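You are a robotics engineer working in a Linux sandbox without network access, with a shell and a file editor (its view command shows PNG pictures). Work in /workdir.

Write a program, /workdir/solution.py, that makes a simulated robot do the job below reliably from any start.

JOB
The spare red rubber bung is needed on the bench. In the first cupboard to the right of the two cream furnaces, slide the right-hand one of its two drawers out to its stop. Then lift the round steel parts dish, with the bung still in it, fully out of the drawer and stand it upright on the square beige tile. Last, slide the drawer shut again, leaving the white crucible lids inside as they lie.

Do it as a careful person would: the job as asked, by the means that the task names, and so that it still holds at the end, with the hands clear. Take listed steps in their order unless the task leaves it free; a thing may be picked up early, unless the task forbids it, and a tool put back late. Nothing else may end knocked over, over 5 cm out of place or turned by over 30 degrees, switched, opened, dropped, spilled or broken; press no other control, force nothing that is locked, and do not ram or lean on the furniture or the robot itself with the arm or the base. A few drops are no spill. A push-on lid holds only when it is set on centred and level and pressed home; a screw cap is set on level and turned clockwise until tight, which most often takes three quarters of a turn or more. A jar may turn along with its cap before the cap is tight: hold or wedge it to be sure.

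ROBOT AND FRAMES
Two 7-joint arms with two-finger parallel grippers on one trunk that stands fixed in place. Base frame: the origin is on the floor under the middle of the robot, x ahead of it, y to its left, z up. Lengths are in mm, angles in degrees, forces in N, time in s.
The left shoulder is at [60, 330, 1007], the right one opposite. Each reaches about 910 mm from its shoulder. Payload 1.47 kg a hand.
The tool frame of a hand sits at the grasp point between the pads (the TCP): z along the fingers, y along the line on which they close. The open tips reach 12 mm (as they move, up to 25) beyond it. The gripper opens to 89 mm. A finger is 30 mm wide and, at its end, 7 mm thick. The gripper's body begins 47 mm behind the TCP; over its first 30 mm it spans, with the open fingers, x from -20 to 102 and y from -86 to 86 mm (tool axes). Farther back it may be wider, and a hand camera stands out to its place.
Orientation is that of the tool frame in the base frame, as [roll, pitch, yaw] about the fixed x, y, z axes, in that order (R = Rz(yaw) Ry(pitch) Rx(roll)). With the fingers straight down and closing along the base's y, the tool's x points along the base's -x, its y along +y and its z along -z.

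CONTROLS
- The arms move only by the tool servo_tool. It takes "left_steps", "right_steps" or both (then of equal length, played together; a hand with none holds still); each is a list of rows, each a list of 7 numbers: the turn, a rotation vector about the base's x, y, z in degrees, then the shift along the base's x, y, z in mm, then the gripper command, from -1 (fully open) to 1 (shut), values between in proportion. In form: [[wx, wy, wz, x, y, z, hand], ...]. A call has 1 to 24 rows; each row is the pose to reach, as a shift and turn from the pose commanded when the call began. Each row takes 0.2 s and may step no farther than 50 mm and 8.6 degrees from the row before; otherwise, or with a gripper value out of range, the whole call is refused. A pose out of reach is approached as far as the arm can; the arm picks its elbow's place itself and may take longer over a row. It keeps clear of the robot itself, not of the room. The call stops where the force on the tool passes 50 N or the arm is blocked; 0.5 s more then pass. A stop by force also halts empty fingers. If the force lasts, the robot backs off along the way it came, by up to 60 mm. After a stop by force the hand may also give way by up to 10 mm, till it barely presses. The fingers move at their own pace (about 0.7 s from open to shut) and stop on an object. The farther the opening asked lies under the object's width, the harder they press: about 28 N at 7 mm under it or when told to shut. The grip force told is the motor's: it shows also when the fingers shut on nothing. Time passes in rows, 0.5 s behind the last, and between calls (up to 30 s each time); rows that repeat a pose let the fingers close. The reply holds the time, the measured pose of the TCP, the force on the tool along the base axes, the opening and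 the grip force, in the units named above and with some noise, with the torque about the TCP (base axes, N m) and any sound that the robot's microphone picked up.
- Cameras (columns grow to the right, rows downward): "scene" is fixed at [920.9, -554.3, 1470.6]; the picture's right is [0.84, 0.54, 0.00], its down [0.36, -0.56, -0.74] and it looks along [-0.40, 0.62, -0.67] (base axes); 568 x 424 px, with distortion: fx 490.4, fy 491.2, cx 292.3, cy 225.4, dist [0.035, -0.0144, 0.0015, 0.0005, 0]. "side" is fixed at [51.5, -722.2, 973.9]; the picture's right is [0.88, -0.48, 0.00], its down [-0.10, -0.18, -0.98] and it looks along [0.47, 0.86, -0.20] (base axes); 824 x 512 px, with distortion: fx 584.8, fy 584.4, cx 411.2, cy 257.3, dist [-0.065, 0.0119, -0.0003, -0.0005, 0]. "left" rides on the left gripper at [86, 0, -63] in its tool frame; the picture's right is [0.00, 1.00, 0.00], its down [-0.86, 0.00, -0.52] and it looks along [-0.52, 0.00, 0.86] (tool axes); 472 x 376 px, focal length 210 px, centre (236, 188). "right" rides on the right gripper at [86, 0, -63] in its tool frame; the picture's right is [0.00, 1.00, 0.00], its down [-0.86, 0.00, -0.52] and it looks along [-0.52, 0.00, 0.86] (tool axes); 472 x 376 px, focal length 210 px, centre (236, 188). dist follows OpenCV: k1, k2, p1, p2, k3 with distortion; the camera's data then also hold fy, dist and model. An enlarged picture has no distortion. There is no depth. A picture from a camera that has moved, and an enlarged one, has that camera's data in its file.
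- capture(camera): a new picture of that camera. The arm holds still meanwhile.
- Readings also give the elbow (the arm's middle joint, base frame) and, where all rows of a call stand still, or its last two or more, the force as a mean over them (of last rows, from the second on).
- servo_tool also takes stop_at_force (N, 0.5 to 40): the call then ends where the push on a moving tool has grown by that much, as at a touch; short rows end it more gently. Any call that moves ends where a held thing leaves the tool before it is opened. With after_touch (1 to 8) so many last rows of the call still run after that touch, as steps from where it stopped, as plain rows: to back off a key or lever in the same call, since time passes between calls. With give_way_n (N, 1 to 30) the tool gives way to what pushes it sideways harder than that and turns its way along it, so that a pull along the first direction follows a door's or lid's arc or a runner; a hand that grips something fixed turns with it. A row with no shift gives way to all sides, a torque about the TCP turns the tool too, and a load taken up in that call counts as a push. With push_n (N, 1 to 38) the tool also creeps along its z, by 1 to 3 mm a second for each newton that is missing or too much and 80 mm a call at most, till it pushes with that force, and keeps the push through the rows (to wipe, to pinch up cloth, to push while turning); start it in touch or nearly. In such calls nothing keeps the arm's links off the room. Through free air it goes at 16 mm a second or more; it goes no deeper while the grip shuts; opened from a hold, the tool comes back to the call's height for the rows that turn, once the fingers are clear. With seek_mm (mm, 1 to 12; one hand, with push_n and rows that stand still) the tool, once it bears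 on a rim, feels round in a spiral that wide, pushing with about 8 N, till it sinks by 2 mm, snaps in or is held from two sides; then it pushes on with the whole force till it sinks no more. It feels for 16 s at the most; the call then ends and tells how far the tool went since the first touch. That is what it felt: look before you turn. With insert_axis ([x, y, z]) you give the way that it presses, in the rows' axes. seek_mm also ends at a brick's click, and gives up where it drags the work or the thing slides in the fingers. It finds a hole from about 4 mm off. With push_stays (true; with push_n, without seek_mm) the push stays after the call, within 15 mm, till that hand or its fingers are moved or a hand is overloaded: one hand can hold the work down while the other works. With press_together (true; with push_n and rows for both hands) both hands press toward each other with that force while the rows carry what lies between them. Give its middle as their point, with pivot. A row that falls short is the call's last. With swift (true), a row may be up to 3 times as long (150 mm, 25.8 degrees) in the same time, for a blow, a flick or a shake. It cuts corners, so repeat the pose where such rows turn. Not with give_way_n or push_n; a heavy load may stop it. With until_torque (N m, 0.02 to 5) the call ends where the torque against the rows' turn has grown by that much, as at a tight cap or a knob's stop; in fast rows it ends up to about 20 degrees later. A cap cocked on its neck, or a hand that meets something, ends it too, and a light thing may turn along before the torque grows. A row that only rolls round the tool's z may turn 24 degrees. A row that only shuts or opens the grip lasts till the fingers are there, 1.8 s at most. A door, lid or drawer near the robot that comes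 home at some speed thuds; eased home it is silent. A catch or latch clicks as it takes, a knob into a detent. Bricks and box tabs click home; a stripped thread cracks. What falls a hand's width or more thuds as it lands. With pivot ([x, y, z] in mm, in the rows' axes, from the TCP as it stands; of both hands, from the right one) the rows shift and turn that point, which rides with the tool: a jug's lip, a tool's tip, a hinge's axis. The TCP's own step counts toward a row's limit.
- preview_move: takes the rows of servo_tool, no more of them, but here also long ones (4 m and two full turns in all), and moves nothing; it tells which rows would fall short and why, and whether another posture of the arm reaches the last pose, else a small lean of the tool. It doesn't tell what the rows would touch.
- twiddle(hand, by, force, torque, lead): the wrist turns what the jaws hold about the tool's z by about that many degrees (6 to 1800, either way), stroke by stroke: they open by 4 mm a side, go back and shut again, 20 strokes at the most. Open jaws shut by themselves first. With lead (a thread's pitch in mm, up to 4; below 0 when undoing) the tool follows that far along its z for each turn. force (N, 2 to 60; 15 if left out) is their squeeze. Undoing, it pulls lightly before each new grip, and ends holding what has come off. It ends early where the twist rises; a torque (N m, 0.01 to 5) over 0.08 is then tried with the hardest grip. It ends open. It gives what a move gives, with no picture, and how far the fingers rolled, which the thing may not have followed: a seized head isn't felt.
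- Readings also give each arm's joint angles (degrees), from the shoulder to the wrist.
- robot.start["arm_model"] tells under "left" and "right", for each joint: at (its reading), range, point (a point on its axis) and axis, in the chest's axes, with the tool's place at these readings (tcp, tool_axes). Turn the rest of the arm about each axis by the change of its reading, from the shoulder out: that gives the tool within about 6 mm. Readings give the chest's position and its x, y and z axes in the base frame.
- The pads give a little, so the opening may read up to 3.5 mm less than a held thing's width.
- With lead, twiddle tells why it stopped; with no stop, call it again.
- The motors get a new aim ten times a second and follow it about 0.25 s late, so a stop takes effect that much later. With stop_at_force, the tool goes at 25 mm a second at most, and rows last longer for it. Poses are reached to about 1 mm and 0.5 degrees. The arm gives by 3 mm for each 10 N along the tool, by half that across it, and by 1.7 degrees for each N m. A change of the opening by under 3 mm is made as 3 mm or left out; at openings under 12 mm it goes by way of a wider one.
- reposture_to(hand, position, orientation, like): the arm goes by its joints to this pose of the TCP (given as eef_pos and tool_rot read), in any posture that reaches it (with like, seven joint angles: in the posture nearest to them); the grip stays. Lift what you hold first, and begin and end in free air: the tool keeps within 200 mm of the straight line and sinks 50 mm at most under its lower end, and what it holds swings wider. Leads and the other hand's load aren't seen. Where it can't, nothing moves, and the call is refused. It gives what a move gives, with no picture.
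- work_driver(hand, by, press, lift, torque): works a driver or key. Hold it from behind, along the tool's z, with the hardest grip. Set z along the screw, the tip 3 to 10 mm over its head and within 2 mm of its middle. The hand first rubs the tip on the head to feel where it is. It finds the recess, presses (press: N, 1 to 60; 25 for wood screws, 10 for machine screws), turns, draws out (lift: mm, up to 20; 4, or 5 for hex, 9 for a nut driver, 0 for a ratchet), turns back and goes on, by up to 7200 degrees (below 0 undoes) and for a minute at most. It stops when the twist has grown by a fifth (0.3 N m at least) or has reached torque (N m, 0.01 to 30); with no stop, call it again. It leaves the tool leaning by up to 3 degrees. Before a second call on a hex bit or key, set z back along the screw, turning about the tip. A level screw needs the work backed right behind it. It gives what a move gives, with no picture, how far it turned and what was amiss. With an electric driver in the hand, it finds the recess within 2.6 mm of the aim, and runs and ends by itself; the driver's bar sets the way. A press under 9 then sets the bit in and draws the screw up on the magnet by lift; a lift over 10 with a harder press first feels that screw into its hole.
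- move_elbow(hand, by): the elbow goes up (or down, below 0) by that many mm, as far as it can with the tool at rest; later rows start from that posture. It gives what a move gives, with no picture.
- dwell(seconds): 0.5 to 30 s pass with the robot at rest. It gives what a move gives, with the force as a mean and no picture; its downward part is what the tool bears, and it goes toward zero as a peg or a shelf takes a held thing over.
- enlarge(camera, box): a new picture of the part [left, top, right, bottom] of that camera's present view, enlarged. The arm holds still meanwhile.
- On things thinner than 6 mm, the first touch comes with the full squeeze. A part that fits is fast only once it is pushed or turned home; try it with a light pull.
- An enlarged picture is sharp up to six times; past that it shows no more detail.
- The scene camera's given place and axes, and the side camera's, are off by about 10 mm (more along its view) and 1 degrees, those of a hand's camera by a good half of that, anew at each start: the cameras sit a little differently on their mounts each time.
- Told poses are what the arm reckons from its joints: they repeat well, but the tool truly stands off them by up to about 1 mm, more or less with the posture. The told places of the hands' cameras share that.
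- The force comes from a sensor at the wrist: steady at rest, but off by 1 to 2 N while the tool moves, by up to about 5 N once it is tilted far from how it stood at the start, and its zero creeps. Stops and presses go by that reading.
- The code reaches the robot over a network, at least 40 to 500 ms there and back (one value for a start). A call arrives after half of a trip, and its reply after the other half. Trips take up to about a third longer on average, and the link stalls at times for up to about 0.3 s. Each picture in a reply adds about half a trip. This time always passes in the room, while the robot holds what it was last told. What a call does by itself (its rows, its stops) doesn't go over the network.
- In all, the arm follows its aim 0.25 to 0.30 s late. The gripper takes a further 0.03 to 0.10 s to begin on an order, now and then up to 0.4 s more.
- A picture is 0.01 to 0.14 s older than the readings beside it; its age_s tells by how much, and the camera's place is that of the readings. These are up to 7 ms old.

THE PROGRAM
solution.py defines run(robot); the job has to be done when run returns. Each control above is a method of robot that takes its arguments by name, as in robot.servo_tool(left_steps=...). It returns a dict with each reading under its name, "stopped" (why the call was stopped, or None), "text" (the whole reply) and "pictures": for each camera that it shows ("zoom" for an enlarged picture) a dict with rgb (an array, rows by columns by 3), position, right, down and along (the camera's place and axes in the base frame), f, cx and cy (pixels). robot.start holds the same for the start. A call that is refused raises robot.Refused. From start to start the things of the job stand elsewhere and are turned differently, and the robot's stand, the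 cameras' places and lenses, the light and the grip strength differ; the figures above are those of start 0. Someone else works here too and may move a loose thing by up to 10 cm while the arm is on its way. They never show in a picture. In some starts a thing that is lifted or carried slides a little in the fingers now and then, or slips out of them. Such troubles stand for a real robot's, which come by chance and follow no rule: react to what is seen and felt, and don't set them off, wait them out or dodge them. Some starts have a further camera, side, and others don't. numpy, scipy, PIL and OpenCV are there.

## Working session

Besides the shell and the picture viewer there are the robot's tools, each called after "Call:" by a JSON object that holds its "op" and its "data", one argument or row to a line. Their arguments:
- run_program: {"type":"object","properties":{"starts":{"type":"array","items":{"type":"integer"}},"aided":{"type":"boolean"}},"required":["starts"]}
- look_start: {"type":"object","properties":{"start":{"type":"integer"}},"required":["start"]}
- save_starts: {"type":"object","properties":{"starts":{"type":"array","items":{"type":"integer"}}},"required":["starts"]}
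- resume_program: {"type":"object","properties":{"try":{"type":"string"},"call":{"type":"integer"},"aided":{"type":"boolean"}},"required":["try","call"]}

Start 0 reads:
t: 0.0
left_eef_pos: [474.4, 238.5, 994.4]
left_tool_rot: [-180.0, 0.0, 180.0]
left_wrist_force: [0.0, 0.0, 0.0]
left_torque: [0.0, 0.0, 0.0]
left_width: 88.8
left_grasp_force: 0.0
left_joint angles: [46.2, -11.4, -31.4, 122.7, -6.4, 67.1, -162.2]
left_elbow: [69.9, 358.9, 1302.9]
right_eef_pos: [425.6, -182.0, 1050.8]
right_tool_rot: [-179.9, 0.0, -179.9]
right_wrist_force: [0.0, 0.0, 0.0]
right_torque: [0.0, 0.0, 0.0]
right_width: 88.8
right_grasp_force: 0.1
right_joint angles: [65.8, -21.3, -36.7, 119.7, -12.9, 78.0, -146.3]
right_elbow: [61.1, -403.8, 1294.9]
chest position: [0.0, 0.1, 1007.0]
chest axes: [[1.0, -0.0002, 0.0], [0.0002, 1.0, 0.0], [0.0, 0.0, 1.0]]
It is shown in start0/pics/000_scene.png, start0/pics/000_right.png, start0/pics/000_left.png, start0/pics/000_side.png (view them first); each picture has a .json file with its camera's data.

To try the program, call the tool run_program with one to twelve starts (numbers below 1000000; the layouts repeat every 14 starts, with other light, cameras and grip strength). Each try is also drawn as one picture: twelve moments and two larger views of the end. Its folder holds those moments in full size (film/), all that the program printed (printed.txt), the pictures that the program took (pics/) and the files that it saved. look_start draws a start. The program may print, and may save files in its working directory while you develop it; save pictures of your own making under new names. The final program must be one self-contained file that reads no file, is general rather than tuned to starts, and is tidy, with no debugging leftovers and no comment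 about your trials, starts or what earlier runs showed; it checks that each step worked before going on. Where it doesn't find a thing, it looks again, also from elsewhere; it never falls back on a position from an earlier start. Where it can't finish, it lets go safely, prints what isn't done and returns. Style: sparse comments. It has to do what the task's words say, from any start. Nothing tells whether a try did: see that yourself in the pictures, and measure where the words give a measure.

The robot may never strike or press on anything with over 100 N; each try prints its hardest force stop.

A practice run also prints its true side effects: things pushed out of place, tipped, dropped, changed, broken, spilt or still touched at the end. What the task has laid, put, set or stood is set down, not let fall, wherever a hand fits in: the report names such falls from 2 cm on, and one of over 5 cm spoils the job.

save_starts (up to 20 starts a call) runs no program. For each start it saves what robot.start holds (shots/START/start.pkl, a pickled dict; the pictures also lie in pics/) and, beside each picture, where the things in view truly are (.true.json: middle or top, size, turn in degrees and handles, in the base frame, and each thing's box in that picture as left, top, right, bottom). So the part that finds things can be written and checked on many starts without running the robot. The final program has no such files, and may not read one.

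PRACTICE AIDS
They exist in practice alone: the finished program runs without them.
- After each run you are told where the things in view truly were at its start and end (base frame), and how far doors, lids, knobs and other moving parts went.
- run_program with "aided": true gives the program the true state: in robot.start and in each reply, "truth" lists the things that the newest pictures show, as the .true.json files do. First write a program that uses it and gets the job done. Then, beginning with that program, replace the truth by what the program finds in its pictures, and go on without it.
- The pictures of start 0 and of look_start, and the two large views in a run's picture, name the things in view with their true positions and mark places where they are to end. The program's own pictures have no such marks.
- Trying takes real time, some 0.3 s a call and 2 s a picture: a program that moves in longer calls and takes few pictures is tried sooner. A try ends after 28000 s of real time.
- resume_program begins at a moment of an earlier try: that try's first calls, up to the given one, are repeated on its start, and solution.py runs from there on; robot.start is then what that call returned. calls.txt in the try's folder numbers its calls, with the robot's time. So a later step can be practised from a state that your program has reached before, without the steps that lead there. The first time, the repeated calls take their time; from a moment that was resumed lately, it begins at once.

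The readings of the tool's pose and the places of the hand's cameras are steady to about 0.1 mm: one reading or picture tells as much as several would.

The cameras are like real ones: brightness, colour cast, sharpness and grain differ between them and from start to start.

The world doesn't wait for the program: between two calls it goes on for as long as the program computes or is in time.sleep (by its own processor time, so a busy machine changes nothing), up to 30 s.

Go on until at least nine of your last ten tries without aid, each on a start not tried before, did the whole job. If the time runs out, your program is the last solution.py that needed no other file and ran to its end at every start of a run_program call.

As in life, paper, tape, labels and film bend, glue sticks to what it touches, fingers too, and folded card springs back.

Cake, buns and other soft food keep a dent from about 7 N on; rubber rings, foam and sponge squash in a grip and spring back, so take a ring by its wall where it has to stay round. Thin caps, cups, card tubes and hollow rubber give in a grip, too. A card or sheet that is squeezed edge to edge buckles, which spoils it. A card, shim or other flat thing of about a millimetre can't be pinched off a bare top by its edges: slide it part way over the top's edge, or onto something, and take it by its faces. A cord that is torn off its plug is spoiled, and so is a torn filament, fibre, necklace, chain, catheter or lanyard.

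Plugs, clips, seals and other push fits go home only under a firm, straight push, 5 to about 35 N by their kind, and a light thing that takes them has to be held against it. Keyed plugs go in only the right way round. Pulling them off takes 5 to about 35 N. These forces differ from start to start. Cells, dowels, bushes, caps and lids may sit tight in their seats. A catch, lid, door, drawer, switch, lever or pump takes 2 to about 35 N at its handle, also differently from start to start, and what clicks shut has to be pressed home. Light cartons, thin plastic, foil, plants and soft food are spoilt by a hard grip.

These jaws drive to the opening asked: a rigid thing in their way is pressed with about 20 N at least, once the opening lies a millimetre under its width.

```bash
cd /workdir; ls -laR . | head -50; cat start0/pics/*.json; nproc; python3 -c "import cv2, scipy, numpy; print(cv2.__version__, scipy.__version__, numpy.__version__)"
```

```text
.:
total 16
drwxr-xr-x  4 agent agent 4096 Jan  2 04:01 .
drwxr-xr-x 22 root  root  4096 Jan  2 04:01 ..
drwxr-xr-x  2 agent agent 4096 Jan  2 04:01 pics
drwxr-xr-x  3 agent agent 4096 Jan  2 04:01 start0

./pics:
total 8
drwxr-xr-x 2 agent agent 4096 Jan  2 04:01 .
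drwxr-xr-x 4 agent agent 4096 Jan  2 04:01 ..

./start0:
total 12
drwxr-xr-x 3 agent agent 4096 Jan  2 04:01 .
drwxr-xr-x 4 agent agent 4096 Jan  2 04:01 ..
drwxr-xr-x 2 agent agent 4096 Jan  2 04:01 pics

./start0/pics:
total 1144
drwxr-xr-x 2 agent agent   4096 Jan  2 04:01 .
drwxr-xr-x 3 agent agent   4096 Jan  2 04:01 ..
-rw-r--r-- 1 agent agent    192 Jan  1  1970 000_left.json
-rw-r--r-- 1 agent agent 185470 Jan  1  1970 000_left.png
-rw-r--r-- 1 agent agent    195 Jan  1  1970 000_right.json
-rw-r--r-- 1 agent agent 223109 Jan  1  1970 000_right.png
-rw-r--r-- 1 agent agent    270 Jan  1  1970 000_scene.json
-rw-r--r-- 1 agent agent 307466 Jan  1  1970 000_scene.png
-rw-r--r-- 1 agent agent    274 Jan  1  1970 000_side.json
-rw-r--r-- 1 agent agent 421364 Jan  1  1970 000_side.png
{"position": [387.9, 239.2, 1058.8], "right": [0.0007, 1.0, -0.0009], "down": [0.8556, -0.0, 0.5175], "along": [0.5175, -0.0011, -0.8556], "f": 209.9, "cx": 236.0, "cy": 188.0, "age_s": 0.021}{"position": [339.0, -182.6, 1113.9], "right": [-0.0002, 1.0, -0.0014], "down": [0.8557, 0.0009, 0.5174], "along": [0.5174, -0.001, -0.8557], "f": 209.9, "cx": 236.0, "cy": 188.0, "age_s": 0.038}{"position": [920.9, -554.3, 1470.6], "right": [0.8396, 0.5432, 0.0], "down": [0.363, -0.561, -0.744], "along": [-0.4041, 0.6246, -0.6682], "f": 490.4, "cx": 292.3, "cy": 225.4, "fy": 491.2, "dist": [0.035, -0.0144, 0.0015, 0.0005, 0], "model": "radial", "age_s": 0.125}{"position": [51.5, -722.2, 973.9], "right": [0.8764, -0.4817, 0.0], "down": [-0.0967, -0.1759, -0.9796], "along": [0.4718, 0.8585, -0.2007], "f": 584.8, "cx": 411.2, "cy": 257.3, "fy": 584.4, "dist": [-0.065, 0.0119, -0.0003, -0.0005, 0], "model": "radial", "age_s": 0.093}2
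4.12.0 1.16.1 2.3.5
```

View /workdir/start0/pics/000_scene.png

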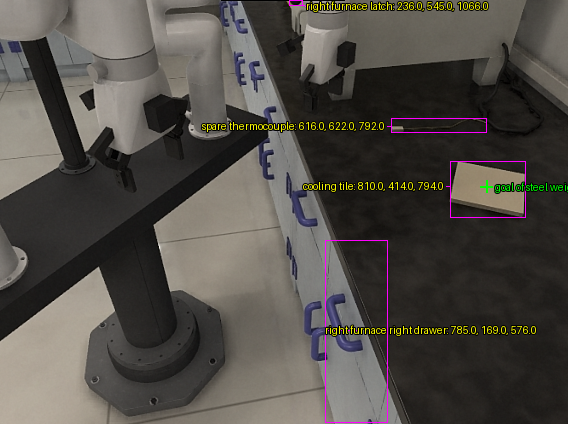

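View /workdir/start0/pics/000_right.png

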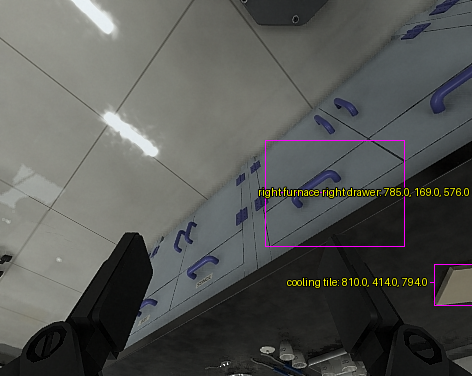

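View /workdir/start0/pics/000_left.png

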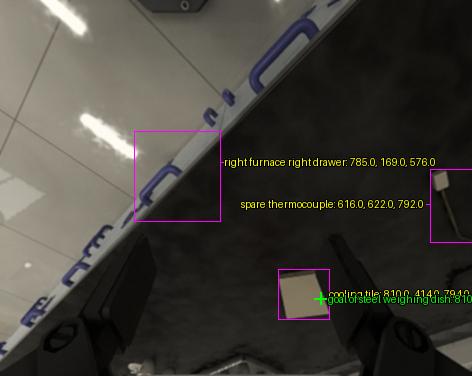

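View /workdir/start0/pics/000_side.png

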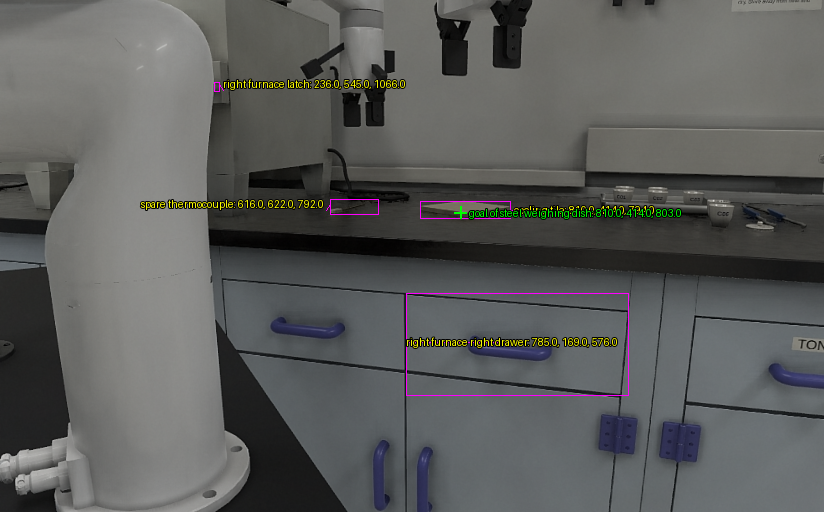

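Call:
{"op": "save_starts", "data": {
  "starts": [0,1,2,3,4,5,6,7,8,9,10,11,12,13,14,15,16,17,18,19]
}}

```text
shots/0: start.pkl, pics/000_scene.true.json, pics/000_right.true.json, pics/000_left.true.json, pics/000_side.true.json
shots/1: start.pkl, pics/000_scene.true.json, pics/000_right.true.json, pics/000_left.true.json, pics/000_side.true.json
shots/2: start.pkl, pics/000_scene.true.json, pics/000_right.true.json, pics/000_left.true.json, pics/000_side.true.json
shots/3: start.pkl, pics/000_scene.true.json, pics/000_right.true.json, pics/000_left.true.json, pics/000_side.true.json
shots/4: start.pkl, pics/000_scene.true.json, pics/000_right.true.json, pics/000_left.true.json, pics/000_side.true.json
shots/5: start.pkl, pics/000_scene.true.json, pics/000_right.true.json, pics/000_left.true.json, pics/000_side.true.json
shots/6: start.pkl, pics/000_scene.true.json, pics/000_right.true.json, pics/000_left.true.json, pics/000_side.true.json
shots/7: start.pkl, pics/000_scene.true.json, pics/000_right.true.json, pics/000_left.true.json, pics/000_side.true.json
shots/8: start.pkl, pics/000_scene.true.json, pics/000_right.true.json, pics/000_left.true.json, pics/000_side.true.json
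shots/9: start.pkl, pics/000_scene.true.json, pics/000_right.true.json, pics/000_left.true.json, pics/000_side.true.json
shots/10: start.pkl, pics/000_scene.true.json, pics/000_right.true.json, pics/000_left.true.json, pics/000_side.true.json
shots/11: start.pkl, pics/000_scene.true.json, pics/000_right.true.json, pics/000_left.true.json, pics/000_side.true.json
shots/12: start.pkl, pics/000_scene.true.json, pics/000_right.true.json, pics/000_left.true.json, pics/000_side.true.json
shots/13: start.pkl, pics/000_scene.true.json, pics/000_right.true.json, pics/000_left.true.json, pics/000_side.true.json
shots/14: start.pkl, pics/000_scene.true.json, pics/000_right.true.json, pics/000_left.true.json, pics/000_side.true.json
shots/15: start.pkl, pics/000_scene.true.json, pics/000_right.true.json, pics/000_left.true.json, pics/000_side.true.json
shots/16: start.pkl, pics/000_scene.true.json, pics/000_right.true.json, pics/000_left.true.json, pics/000_side.true.json
shots/17: start.pkl, pics/000_scene.true.json, pics/000_right.true.json, pics/000_left.true.json, pics/000_side.true.json
shots/18: start.pkl, pics/000_scene.true.json, pics/000_right.true.json, pics/000_left.true.json, pics/000_side.true.json
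shots/19: start.pkl, pics/000_scene.true.json, pics/000_right.true.json, pics/000_left.true.json, pics/000_side.true.json
```

```bash
cd /workdir; ls shots/0 shots/0/pics; cat shots/0/pics/*.true.json; python3 -c "
import pickle
s=pickle.load(open('shots/0/start.pkl','rb'))
for k,v in s.items():
    if k=='pictures':
        for c,p in v.items(): print(c,{a:(b if a!='rgb' else b.shape) for a,b in p.items()})
    else: print(k,repr(v))
"
```

```text
shots/0:
pics
start.pkl

shots/0/pics:
000_left.json
000_left.png
000_left.true.json
000_right.json
000_right.png
000_right.true.json
000_scene.json
000_scene.png
000_scene.true.json
000_side.json
000_side.png
000_side.true.json
{"time_s": 0.0, "things": [{"name": "right furnace right drawer", "centre": [785.0, 169.0, 576.0], "handles": [[649.0, 33.0, 598.0]], "moves": "slides", "axis": [-0.71, -0.71, 0.0], "now": 0.0, "shut_open": [0.0, 360.0], "box": [134, 131, 220, 221]}, {"name": "cooling tile", "centre": [810.0, 414.0, 794.0], "size": [150.0, 150.0, 12.0], "yaw": 13.0, "tilt": 0, "foot_top_z": [788.0, 800.0], "box": [278, 269, 329, 319]}, {"name": "right furnace latch", "centre": [236.0, 545.0, 1066.0], "handles": [[214.0, 530.0, 1066.0]], "moves": "turns", "axis": [0.71, 0.71, 0.0], "pivot": [282.0, 560.0, 1066.0], "now": -0.0, "shut_open": [0.0, 120.0]}, {"name": "spare thermocouple", "centre": [616.0, 622.0, 792.0], "size": [262.0, 63.0, 9.0], "yaw": 35.0, "tilt": 0, "foot_top_z": [786.0, 797.0], "box": [430, 169, 472, 242]}]}{"time_s": 0.0, "things": [{"name": "right furnace right drawer", "centre": [785.0, 169.0, 576.0], "handles": [[649.0, 33.0, 598.0]], "moves": "slides", "axis": [-0.71, -0.71, 0.0], "now": 0.0, "shut_open": [0.0, 360.0], "box": [265, 140, 404, 246]}, {"name": "cooling tile", "centre": [810.0, 414.0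, 794.0], "size": [150.0, 150.0, 12.0], "yaw": 13.0, "tilt": 0, "foot_top_z": [788.0, 800.0], "box": [434, 264, 472, 305]}, {"name": "right furnace latch", "centre": [236.0, 545.0, 1066.0], "handles": [[214.0, 530.0, 1066.0]], "moves": "turns", "axis": [0.71, 0.71, 0.0], "pivot": [282.0, 560.0, 1066.0], "now": -0.0, "shut_open": [0.0, 120.0]}, {"name": "spare thermocouple", "centre": [616.0, 622.0, 792.0], "size": [262.0, 63.0, 9.0], "yaw": 35.0, "tilt": 0, "foot_top_z": [786.0, 797.0]}]}{"time_s": 0.0, "things": [{"name": "right furnace right drawer", "centre": [785.0, 169.0, 576.0], "handles": [[649.0, 33.0, 598.0]], "moves": "slides", "axis": [-0.71, -0.71, 0.0], "now": 0.0, "shut_open": [0.0, 360.0], "box": [325, 240, 387, 422]}, {"name": "cooling tile", "centre": [810.0, 414.0, 794.0], "size": [150.0, 150.0, 12.0], "yaw": 13.0, "tilt": 0, "foot_top_z": [788.0, 800.0], "box": [450, 161, 525, 217]}, {"name": "right furnace latch", "centre": [236.0, 545.0, 1066.0], "handles": [[214.0, 530.0, 1066.0]], "moves": "turns", "axis": [0.71, 0.71, 0.0], "pivot": [282.0, 560.0, 1066.0], "now": -0.0, "shut_open": [0.0, 120.0], "box": [289, 0, 302, 5]}, {"name": "spare thermocouple", "centre": [616.0, 622.0, 792.0], "size": [262.0, 63.0, 9.0], "yaw": 35.0, "tilt": 0, "foot_top_z": [786.0, 797.0], "box": [391, 118, 486, 132]}]}{"time_s": 0.0, "things": [{"name": "right furnace right drawer", "centre": [785.0, 169.0, 576.0], "handles": [[649.0, 33.0, 598.0]], "moves": "slides", "axis": [-0.71, -0.71, 0.0], "now": 0.0, "shut_open": [0.0, 360.0], "box": [406, 293, 628, 395]}, {"name": "cooling tile", "centre": [810.0, 414.0, 794.0], "size": [150.0, 150.0, 12.0], "yaw": 13.0, "tilt": 0, "foot_top_z": [788.0, 800.0], "box": [420, 201, 510, 218]}, {"name": "right furnace latch", "centre":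 [236.0, 545.0, 1066.0], "handles": [[214.0, 530.0, 1066.0]], "moves": "turns", "axis": [0.71, 0.71, 0.0], "pivot": [282.0, 560.0, 1066.0], "now": -0.0, "shut_open": [0.0, 120.0], "box": [214, 82, 219, 91]}, {"name": "spare thermocouple", "centre": [616.0, 622.0, 792.0], "size": [262.0, 63.0, 9.0], "yaw": 35.0, "tilt": 0, "foot_top_z": [786.0, 797.0], "box": [330, 199, 378, 214]}]}stopped None
text 't: 0.0\nleft_eef_pos: [474.4, 238.5, 994.4]\nleft_tool_rot: [-180.0, 0.0, 180.0]\nleft_wrist_force: [0.0, 0.0, 0.0]\nleft_torque: [0.0, 0.0, 0.0]\nleft_width: 88.8\nleft_grasp_force: 0.0\nleft_joint angles: [46.2, -11.4, -31.4, 122.7, -6.4, 67.1, -162.2]\nleft_elbow: [69.9, 358.9, 1302.9]\nright_eef_pos: [425.6, -182.0, 1050.8]\nright_tool_rot: [-179.9, 0.0, -179.9]\nright_wrist_force: [0.0, 0.0, 0.0]\nright_torque: [0.0, 0.0, 0.0]\nright_width: 88.8\nright_grasp_force: 0.1\nright_joint angles: [65.8, -21.3, -36.7, 119.7, -12.9, 78.0, -146.3]\nright_elbow: [61.1, -403.8, 1294.9]\nchest position: [0.0, 0.1, 1007.0]\nchest axes: [[1.0, -0.0002, 0.0], [0.0002, 1.0, 0.0], [0.0, 0.0, 1.0]]'
t 0.0
left_eef_pos [474.4, 238.5, 994.4]
left_tool_rot [-180.0, 0.0, 180.0]
left_wrist_force [0.0, 0.0, 0.0]
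left_torque [0.0, 0.0, 0.0]
left_width 88.8
left_grasp_force 0.0
left_joint angles [46.2, -11.4, -31.4, 122.7, -6.4, 67.1, -162.2]
left_elbow [69.9, 358.9, 1302.9]
right_eef_pos [425.6, -182.0, 1050.8]
right_tool_rot [-179.9, 0.0, -179.9]
right_wrist_force [0.0, 0.0, 0.0]
right_torque [0.0, 0.0, 0.0]
right_width 88.8
right_grasp_force 0.1
right_joint angles [65.8, -21.3, -36.7, 119.7, -12.9, 78.0, -146.3]
right_elbow [61.1, -403.8, 1294.9]
chest position [0.0, 0.1, 1007.0]
chest axes [[1.0, -0.0002, 0.0], [0.0002, 1.0, 0.0], [0.0, 0.0, 1.0]]
scene {'position': array([ 920.9, -554.3, 1470.6]), 'right': array([0.8396, 0.5432, 0.    ]), 'down': array([ 0.363, -0.561, -0.744]), 'along': array([-0.4041,  0.6246, -0.6682]), 'f': 490.4, 'cx': 292.3, 'cy': 225.4, 'fy': 491.2, 'dist': array([ 0.035 , -0.0144,  0.0015,  0.0005,  0.    ]), 'model': 'radial', 'age_s': 0.125, 'rgb': (424, 568, 3)}
right {'position': array([ 339. , -182.6, 1113.9]), 'right': array([-2.0e-04,  1.0e+00, -1.4e-03]), 'down': array([0.8557, 0.0009, 0.5174]), 'along': array([ 0.5174, -0.001 , -0.8557]), 'f': 209.9, 'cx': 236.0, 'cy': 188.0, 'age_s': 0.038, 'rgb': (376, 472, 3)}
left {'position': array([ 387.9,  239.2, 1058.8]), 'right': array([ 7.e-04,  1.e+00, -9.e-04]), 'down': array([ 0.8556, -0.    ,  0.5175]), 'along': array([ 0.5175, -0.0011, -0.8556]), 'f': 209.9, 'cx': 236.0, 'cy': 188.0, 'age_s': 0.021, 'rgb': (376, 472, 3)}
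side {'position': array([  51.5, -722.2,  973.9]), 'right': array([ 0.8764, -0.4817,  0.    ]), 'down': array([-0.0967, -0.1759, -0.9796]), 'along': array([ 0.4718,  0.8585, -0.2007]), 'f': 584.8, 'cx': 411.2, 'cy': 257.3, 'fy': 584.4, 'dist': array([-0.065 ,  0.0119, -0.0003, -0.0005,  0.    ]), 'model': 'radial', 'age_s': 0.093, 'rgb': (512, 824, 3)}
arm_model {'left': {'at': [46.2, -11.42, -31.45, 122.73, -6.4, 67.13, -162.19], 'range': [[-175.0, 175.0], [-116.0, 118.0], [-175.0, 175.0], [-3.0, 181.0], [-175.0, 175.0], [-95.0, 178.0], [-175.0, 175.0]], 'point': [[60.0, 330.0, 0.0], [60.0, 330.0, 0.0], [19.8, 371.9, 287.2], [70.0, 359.2, 296.1], [401.7, 262.0, 234.2], [401.7, 262.0, 234.2], [474.2, 238.7, 137.3]], 'axis': [[0.0, 0.0, -1.0], [0.7218, 0.6921, 0.0], [0.1371, -0.1429, -0.9802], [0.2618, 0.9596, -0.1033], [-0.8778, 0.2812, 0.3878], [0.3049, 0.9524, -0.0006], [-0.0007, 0.0008, 1.0]], 'slides': [False, False, False, False, False, False, False], 'tcp': [474.3, 238.6, -12.5], 'tool_axes': [[-1.0, -0.0011, -0.0007], [-0.0011, 1.0, -0.0009], [0.0007, -0.0008, -1.0]]}, 'right': {'at': [65.83, -21.33, -36.75, 119.75, -12.92, 77.95, -146.34], 'range': [[-175.0, 175.0], [-116.0, 118.0], [-175.0, 175.0], [-3.0, 181.0], [-175.0, 175.0], [-95.0, 178.0], [-175.0, 175.0]], 'point': [[60.0, -330.0, 0.0], [60.0, -330.0, 0.0], [16.4, -427.2, 272.9], [61.1, -404.3, 288.2], [362.3, -223.9, 290.5], [362.3, -223.9, 290.5], [425.5, -181.7, 193.5]], 'axis': [[0.0, 0.0, 1.0], [-0.9123, 0.4095, 0.0], [-0.1489, -0.3318, 0.9315], [-0.5028, 0.8366, 0.2176], [0.8132, 0.5432, -0.2091], [-0.5556, 0.8314, -0.001], [0.0003, -0.0011, -1.0]], 'slides': [False, False, False, False, False, False, False], 'tcp': [425.5, -181.9, 43.7], 'tool_axes': [[-1.0, -0.0016, -0.0003], [-0.0016, 1.0, -0.0011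], [0.0003, -0.0011, -1.0]]}}
```

```bash
cd /workdir; cat > /tmp/summ.py <<'E'
import pickle, json, glob, numpy as np
for i in range(20):
    s=pickle.load(open(f'shots/{i}/start.pkl','rb'))
    th={}
    for f in glob.glob(f'shots/{i}/pics/*.true.json'):
        for t in json.load(open(f))['things']: th[t['name']]=t
    print(i, 'L',s['left_eef_pos'],s['left_tool_rot'],'R',s['right_eef_pos'],s['right_tool_rot'],'chest',s['chest position'], {c:p['rgb'].shape[:2] for c,p in s['pictures'].items()}, 'scene',s['pictures']['scene']['position'])
    for n,t in th.items():
        print('    ',n,{k:v for k,v in t.items() if k not in('name','box','moves','tilt')})
E
python3 /tmp/summ.py
```

```text
0 L [474.4, 238.5, 994.4] [-180.0, 0.0, 180.0] R [425.6, -182.0, 1050.8] [-179.9, 0.0, -179.9] chest [0.0, 0.1, 1007.0] {'scene': (424, 568), 'right': (376, 472), 'left': (376, 472), 'side': (512, 824)} scene [ 920.9 -554.3 1470.6]
     right furnace right drawer {'centre': [785.0, 169.0, 576.0], 'handles': [[649.0, 33.0, 598.0]], 'axis': [-0.71, -0.71, 0.0], 'now': 0.0, 'shut_open': [0.0, 360.0]}
     cooling tile {'centre': [810.0, 414.0, 794.0], 'size': [150.0, 150.0, 12.0], 'yaw': 13.0, 'foot_top_z': [788.0, 800.0]}
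     right furnace latch {'centre': [236.0, 545.0, 1066.0], 'handles': [[214.0, 530.0, 1066.0]], 'axis': [0.71, 0.71, 0.0], 'pivot': [282.0, 560.0, 1066.0], 'now': -0.0, 'shut_open': [0.0, 120.0]}
     spare thermocouple {'centre': [616.0, 622.0, 792.0], 'size': [262.0, 63.0, 9.0], 'yaw': 35.0, 'foot_top_z': [786.0, 797.0]}
1 L [435.9, 156.2, 1016.6] [179.9, 0.0, -180.0] R [418.7, -196.5, 1077.6] [180.0, 0.0, 180.0] chest [0.1, -0.0, 1007.1] {'scene': (424, 568), 'right': (376, 472), 'left': (376, 472), 'side': (512, 824)} scene [ 902.  -486.3 1537.7]
     right furnace right drawer {'centre': [785.0, 169.0, 576.0], 'handles': [[649.0, 33.0, 598.0]], 'axis': [-0.71, -0.71, 0.0], 'now': 0.0, 'shut_open': [0.0, 360.0]}
     cooling tile {'centre': [937.0, 295.0, 794.0], 'size': [150.0, 150.0, 12.0], 'yaw': 14.0, 'foot_top_z': [788.0, 800.0]}
     right furnace latch {'centre': [236.0, 545.0, 1066.0], 'handles': [[214.0, 530.0, 1066.0]], 'axis': [0.71, 0.71, 0.0], 'pivot': [282.0, 560.0, 1066.0], 'now': -0.0, 'shut_open': [0.0, 120.0]}
2 L [366.5, 138.4, 1079.9] [-180.0, 0.0, 180.0] R [506.7, -230.6, 980.2] [-180.0, 0.0, 179.9] chest [-0.0, 0.1, 1007.1] {'scene': (424, 568), 'right': (376, 472), 'left': (376, 472), 'side': (512, 824)} scene [ 1175.7 -1155.7  1849.5]
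     right furnace right drawer {'centre': [785.0, 169.0, 576.0], 'handles': [[649.0, 33.0, 598.0]], 'axis': [-0.71, -0.71, 0.0], 'now': 0.0, 'shut_open': [0.0, 360.0]}
     cooling tile {'centre': [866.0, 369.0, 794.0], 'size': [150.0, 150.0, 12.0], 'yaw': 114.0, 'foot_top_z': [788.0, 800.0]}
     right furnace latch {'centre': [236.0, 545.0, 1066.0], 'handles': [[214.0, 530.0, 1066.0]], 'axis': [0.71, 0.71, 0.0], 'pivot': [282.0, 560.0, 1066.0], 'now': -0.0, 'shut_open': [0.0, 120.0]}
3 L [365.5, 467.5, 1086.0] [-180.0, 0.0, -180.0] R [462.1, 25.0, 1029.2] [180.0, 0.0, -180.0] chest [0.0, -0.1, 1007.1] {'scene': (424, 568), 'right': (376, 472), 'left': (376, 472), 'side': (512, 824)} scene [ -27.8  709.8 1618.2]
     right furnace right drawer {'centre': [609.0, 629.0, 576.0], 'handles': [[472.0, 492.0, 598.0]], 'axis': [-0.71, -0.71, 0.0], 'now': 0.0, 'shut_open': [0.0, 360.0]}
     cooling tile {'centre': [614.0, 768.0, 794.0], 'size': [150.0, 150.0, 12.0], 'yaw': -111.0, 'foot_top_z': [788.0, 800.0]}
4 L [420.7, 193.9, 1050.3] [-179.9, 0.0, -180.0] R [475.6, -242.9, 1017.6] [179.8, 0.2, 179.7] chest [-0.1, -0.1, 1006.8] {'scene': (424, 568), 'right': (376, 472), 'left': (376, 472), 'side': (512, 824)} scene [ 816.7 -690.8 1315.7]
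     right furnace right drawer {'centre': [785.0, 169.0, 576.0], 'handles': [[649.0, 33.0, 598.0]], 'axis': [-0.71, -0.71, 0.0], 'now': 0.0, 'shut_open': [0.0, 360.0]}
     cooling tile {'centre': [919.0, 337.0, 794.0], 'size': [150.0, 150.0, 12.0], 'yaw': 40.0, 'foot_top_z': [788.0, 800.0]}
     right furnace latch {'centre': [236.0, 545.0, 1066.0], 'handles': [[214.0, 530.0, 1066.0]], 'axis': [0.71, 0.71, 0.0], 'pivot': [282.0, 560.0, 1066.0], 'now': -0.0, 'shut_open': [0.0, 120.0]}
5 L [398.1, 234.8, 1066.1] [-179.9, -0.1, -180.0] R [441.5, -138.6, 1044.9] [180.0, 0.0, 179.9] chest [-0.2, 0.1, 1007.0] {'scene': (424, 568), 'right': (376, 472), 'left': (376, 472), 'side': (512, 824)} scene [ 606.4 -669.4 1360.4]
     right furnace right drawer {'centre': [825.0, 64.0, 576.0], 'handles': [[632.0, 64.0, 598.0]], 'axis': [-1.0, 0.0, 0.0], 'now': 0.0, 'shut_open': [0.0, 360.0]}
     cooling tile {'centre': [743.0, 56.0, 794.0], 'size': [150.0, 150.0, 12.0], 'yaw': 162.0, 'foot_top_z': [788.0, 800.0]}
6 L [462.4, -15.6, 1054.0] [-180.0, 0.0, -180.0] R [374.8, -530.6, 1086.2] [180.0, 0.0, 180.0] chest [-0.1, 0.0, 1007.1] {'scene': (424, 568), 'right': (376, 472), 'left': (376, 472), 'side': (512, 824)} scene [ 750.4  321.3 1350.4]
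     right furnace right drawer {'centre': [629.0, -608.0, 576.0], 'handles': [[493.0, -472.0, 598.0]], 'axis': [-0.71, 0.71, 0.0], 'now': 0.0, 'shut_open': [0.0, 360.0]}
     cooling tile {'centre': [685.0, -544.0, 794.0], 'size': [150.0, 150.0, 12.0], 'yaw': -63.0, 'foot_top_z': [788.0, 800.0]}
7 L [422.7, 190.0, 1081.5] [-180.0, 0.1, 179.9] R [426.9, -178.4, 1068.2] [-180.0, 0.0, 180.0] chest [-0.0, 0.0, 1007.1] {'scene': (424, 568), 'right': (376, 472), 'left': (376, 472), 'side': (512, 824)} scene [1095.7 -453.2 1448.8]
     right furnace right drawer {'centre': [785.0, 169.0, 576.0], 'handles': [[649.0, 33.0, 598.0]], 'axis': [-0.71, -0.71, 0.0], 'now': 0.0, 'shut_open': [0.0, 360.0]}
     cooling tile {'centre': [885.0, 369.0, 794.0], 'size': [150.0, 150.0, 12.0], 'yaw': 72.0, 'foot_top_z': [788.0, 800.0]}
     right furnace latch {'centre': [236.0, 545.0, 1066.0], 'handles': [[214.0, 530.0, 1066.0]], 'axis': [0.71, 0.71, 0.0], 'pivot': [282.0, 560.0, 1066.0], 'now': -0.0, 'shut_open': [0.0, 120.0]}
8 L [410.1, 214.1, 1086.2] [180.0, 0.0, 179.9] R [585.4, -233.0, 994.4] [-179.8, 0.1, 180.0] chest [0.0, -0.1, 1007.0] {'scene': (424, 568), 'right': (376, 472), 'left': (376, 472), 'side': (512, 824)} scene [ 920.8 -593.4 1372.2]
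     right furnace right drawer {'centre': [785.0, 169.0, 576.0], 'handles': [[649.0, 33.0, 598.0]], 'axis': [-0.71, -0.71, 0.0], 'now': 0.0, 'shut_open': [0.0, 360.0]}
     cooling tile {'centre': [875.0, 286.0, 794.0], 'size': [150.0, 150.0, 12.0], 'yaw': -101.0, 'foot_top_z': [788.0, 800.0]}
     right furnace latch {'centre': [236.0, 545.0, 1066.0], 'handles': [[214.0, 530.0, 1066.0]], 'axis': [0.71, 0.71, 0.0], 'pivot': [282.0, 560.0, 1066.0], 'now': -0.0, 'shut_open': [0.0, 120.0]}
9 L [418.1, 198.6, 1082.8] [-180.0, 0.0, 180.0] R [419.8, -194.5, 1030.9] [-180.0, -0.1, 179.8] chest [0.1, -0.1, 1007.1] {'scene': (424, 568), 'right': (376, 472), 'left': (376, 472), 'side': (512, 824)} scene [1140.3 -860.8 1483.8]
     right furnace right drawer {'centre': [785.0, 169.0, 576.0], 'handles': [[649.0, 33.0, 598.0]], 'axis': [-0.71, -0.71, 0.0], 'now': 0.0, 'shut_open': [0.0, 360.0]}
     cooling tile {'centre': [775.0, 334.0, 794.0], 'size': [150.0, 150.0, 12.0], 'yaw': 58.0, 'foot_top_z': [788.0, 800.0]}
     right furnace latch {'centre': [236.0, 545.0, 1066.0], 'handles': [[214.0, 530.0, 1066.0]], 'axis': [0.71, 0.71, 0.0], 'pivot': [282.0, 560.0, 1066.0], 'now': -0.0, 'shut_open': [0.0, 120.0]}
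10 L [400.9, 231.0, 1050.4] [180.0, 0.0, 179.9] R [372.4, -120.6, 1074.4] [-180.0, 0.0, 180.0] chest [-0.0, -0.1, 1007.1] {'scene': (424, 568), 'right': (376, 472), 'left': (376, 472), 'side': (512, 824)} scene [1113.  -763.2 1542. ]
     right furnace right drawer {'centre': [715.0, 240.0, 576.0], 'handles': [[578.0, 103.0, 598.0]], 'axis': [-0.71, -0.71, 0.0], 'now': 0.0, 'shut_open': [0.0, 360.0]}
     cooling tile {'centre': [701.0, 450.0, 794.0], 'size': [150.0, 150.0, 12.0], 'yaw': -170.0, 'foot_top_z': [788.0, 800.0]}
11 L [415.5, 205.3, 1056.0] [-180.0, 0.0, -179.9] R [442.7, -134.4, 982.0] [-180.0, 0.0, -180.0] chest [0.1, 0.1, 1007.1] {'scene': (424, 568), 'right': (376, 472), 'left': (376, 472), 'side': (512, 824)} scene [ 527.6  689.  1519.1]
     right furnace right drawer {'centre': [825.0, 14.0, 576.0], 'handles': [[632.0, 14.0, 598.0]], 'axis': [-1.0, 0.0, 0.0], 'now': 0.0, 'shut_open': [0.0, 360.0]}
     cooling tile {'centre': [890.0, 148.0, 794.0], 'size': [150.0, 150.0, 12.0], 'yaw': -25.0, 'foot_top_z': [788.0, 800.0]}
12 L [543.2, 293.6, 1003.0] [179.9, 0.0, -180.0] R [383.3, -79.3, 1064.2] [-180.0, 0.0, -179.9] chest [-0.1, -0.1, 1007.0] {'scene': (424, 568), 'right': (376, 472), 'left': (376, 472), 'side': (512, 824)} scene [ 370.4 -415.1 1537. ]
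     right furnace right drawer {'centre': [775.0, 64.0, 576.0], 'handles': [[582.0, 64.0, 598.0]], 'axis': [-1.0, 0.0, 0.0], 'now': 0.0, 'shut_open': [0.0, 360.0]}
     cooling tile {'centre': [739.0, 183.0, 794.0], 'size': [150.0, 150.0, 12.0], 'yaw': -67.0, 'foot_top_z': [788.0, 800.0]}
     right furnace latch {'centre': [652.0, 719.0, 1066.0], 'handles': [[626.0, 724.0, 1066.0]], 'axis': [1.0, 0.0, 0.0], 'pivot': [695.0, 697.0, 1066.0], 'now': -0.0, 'shut_open': [0.0, 120.0]}
13 L [411.4, 212.5, 1024.4] [-179.8, 0.2, -180.0] R [375.7, -111.1, 1071.5] [-180.0, 0.0, -180.0] chest [-0.1, 0.2, 1007.1] {'scene': (424, 568), 'right': (376, 472), 'left': (376, 472), 'side': (512, 824)} scene [ 677.2 -564.9 1475.7]
     right furnace right drawer {'centre': [875.0, 64.0, 576.0], 'handles': [[682.0, 64.0, 598.0]], 'axis': [-1.0, 0.0, 0.0], 'now': 0.0, 'shut_open': [0.0, 360.0]}
     cooling tile {'centre': [909.0, 185.0, 794.0], 'size': [150.0, 150.0, 12.0], 'yaw': 36.0, 'foot_top_z': [788.0, 800.0]}
14 L [421.9, 189.6, 1015.8] [180.0, 0.0, 179.9] R [576.4, -282.9, 979.7] [-180.0, 0.0, 179.9] chest [0.1, -0.1, 1007.1] {'scene': (424, 568), 'right': (376, 472), 'left': (376, 472), 'side': (512, 824)} scene [ 882.7 -569.2 1505.3]
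     right furnace right drawer {'centre': [785.0, 169.0, 576.0], 'handles': [[649.0, 33.0, 598.0]], 'axis': [-0.71, -0.71, 0.0], 'now': 0.0, 'shut_open': [0.0, 360.0]}
     cooling tile {'centre': [810.0, 414.0, 794.0], 'size': [150.0, 150.0, 12.0], 'yaw': 13.0, 'foot_top_z': [788.0, 800.0]}
     right furnace latch {'centre': [236.0, 545.0, 1066.0], 'handles': [[214.0, 530.0, 1066.0]], 'axis': [0.71, 0.71, 0.0], 'pivot': [282.0, 560.0, 1066.0], 'now': -0.0, 'shut_open': [0.0, 120.0]}
15 L [370.9, 125.4, 1070.7] [180.0, 0.1, -180.0] R [422.2, -191.0, 1074.1] [-180.0, 0.0, 179.9] chest [-0.0, 0.1, 1007.1] {'scene': (424, 568), 'right': (376, 472), 'left': (376, 472), 'side': (512, 824)} scene [ 529.3 -550.9 1536.4]
     right furnace right drawer {'centre': [785.0, 169.0, 576.0], 'handles': [[649.0, 33.0, 598.0]], 'axis': [-0.71, -0.71, 0.0], 'now': 0.0, 'shut_open': [0.0, 360.0]}
     cooling tile {'centre': [937.0, 295.0, 794.0], 'size': [150.0, 150.0, 12.0], 'yaw': 14.0, 'foot_top_z': [788.0, 800.0]}
     right furnace latch {'centre': [236.0, 545.0, 1066.0], 'handles': [[214.0, 530.0, 1066.0]], 'axis': [0.71, 0.71, 0.0], 'pivot': [282.0, 560.0, 1066.0], 'now': -0.0, 'shut_open': [0.0, 120.0]}
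16 L [358.3, 157.4, 1085.9] [-180.0, 0.0, -180.0] R [431.1, -168.3, 1058.5] [-179.9, 0.0, -180.0] chest [0.0, -0.1, 1007.0] {'scene': (424, 568), 'right': (376, 472), 'left': (376, 472), 'side': (512, 824)} scene [ 875.8 -691.  1300.7]
     right furnace right drawer {'centre': [785.0, 169.0, 576.0], 'handles': [[649.0, 33.0, 598.0]], 'axis': [-0.71, -0.71, 0.0], 'now': 0.0, 'shut_open': [0.0, 360.0]}
     cooling tile {'centre': [866.0, 369.0, 794.0], 'size': [150.0, 150.0, 12.0], 'yaw': 114.0, 'foot_top_z': [788.0, 800.0]}
     right furnace latch {'centre': [236.0, 545.0, 1066.0], 'handles': [[214.0, 530.0, 1066.0]], 'axis': [0.71, 0.71, 0.0], 'pivot': [282.0, 560.0, 1066.0], 'now': -0.0, 'shut_open': [0.0, 120.0]}
17 L [360.8, 503.5, 1083.8] [-180.0, 0.2, -179.9] R [463.2, 3.3, 988.2] [-180.0, 0.1, 179.9] chest [-0.0, -0.2, 1007.0] {'scene': (424, 568), 'right': (376, 472), 'left': (376, 472), 'side': (512, 824)} scene [1095.7 -372.8 1732.1]
     right furnace right drawer {'centre': [609.0, 629.0, 576.0], 'handles': [[472.0, 492.0, 598.0]], 'axis': [-0.71, -0.71, 0.0], 'now': 0.0, 'shut_open': [0.0, 360.0]}
     cooling tile {'centre': [614.0, 768.0, 794.0], 'size': [150.0, 150.0, 12.0], 'yaw': -111.0, 'foot_top_z': [788.0, 800.0]}
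18 L [435.0, 155.7, 1039.0] [179.9, -0.1, 179.9] R [443.1, -136.4, 986.9] [-179.9, 0.1, -180.0] chest [0.0, 0.1, 1007.1] {'scene': (424, 568), 'right': (376, 472), 'left': (376, 472), 'side': (512, 824)} scene [1098.  -383.4 1486.6]
     right furnace right drawer {'centre': [785.0, 169.0, 576.0], 'handles': [[649.0, 33.0, 598.0]], 'axis': [-0.71, -0.71, 0.0], 'now': 0.0, 'shut_open': [0.0, 360.0]}
     cooling tile {'centre': [919.0, 337.0, 794.0], 'size': [150.0, 150.0, 12.0], 'yaw': 40.0, 'foot_top_z': [788.0, 800.0]}
     right furnace latch {'centre': [236.0, 545.0, 1066.0], 'handles': [[214.0, 530.0, 1066.0]], 'axis': [0.71, 0.71, 0.0], 'pivot': [282.0, 560.0, 1066.0], 'now': -0.0, 'shut_open': [0.0, 120.0]}
19 L [559.7, 336.0, 989.5] [180.0, 0.0, -180.0] R [604.1, -264.6, 980.1] [-180.0, 0.0, -180.0] chest [-0.0, 0.0, 1007.0] {'scene': (424, 568), 'right': (376, 472), 'left': (376, 472), 'side': (512, 824)} scene [ -70.5  636.  1796.3]
     right furnace right drawer {'centre': [825.0, 64.0, 576.0], 'handles': [[632.0, 64.0, 598.0]], 'axis': [-1.0, 0.0, 0.0], 'now': 0.0, 'shut_open': [0.0, 360.0]}
     cooling tile {'centre': [743.0, 56.0, 794.0], 'size': [150.0, 150.0, 12.0], 'yaw': 162.0, 'foot_top_z': [788.0, 800.0]}
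     crucible {'centre': [950.0, -320.0, 809.0], 'size': [47.0, 47.0, 43.0], 'yaw': -90.0, 'foot_top_z': [788.0, 831.0]}
     right furnace latch {'centre': [702.0, 719.0, 1066.0], 'handles': [[676.0, 724.0, 1066.0]], 'axis': [1.0, 0.0, 0.0], 'pivot': [745.0, 697.0, 1066.0], 'now': -0.0, 'shut_open': [0.0, 120.0]}
     crucible lid {'centre': [950.0, -395.0, 794.0], 'size': [51.0, 51.0, 13.0], 'yaw': 0.0, 'foot_top_z': [788.0, 801.0]}
```

```bash
cd /workdir; mkdir -p view; cat > /tmp/mont.py <<'E'
import pickle, numpy as np, cv2
for cam in ['scene','right','left','side']:
    ims=[]
    for i in range(14):
        s=pickle.load(open(f'shots/{i}/start.pkl','rb'))
        if cam in s['pictures']:
            im=s['pictures'][cam]['rgb'][:,:,::-1].copy()
            im=cv2.resize(im,(480,360))
        else: im=np.zeros((360,480,3),np.uint8)
        cv2.putText(im,str(i),(5,25),0,0.9,(0,255,255),2)
        ims.append(im)
    while len(ims)%4: ims.append(np.zeros((360,480,3),np.uint8))
    cv2.imwrite(f'view/m_{cam}.png',np.vstack([np.hstack(ims[i:i+4]) for i in range(0,len(ims),4)]))
E
python3 /tmp/mont.py
```

```text
(no output)
```

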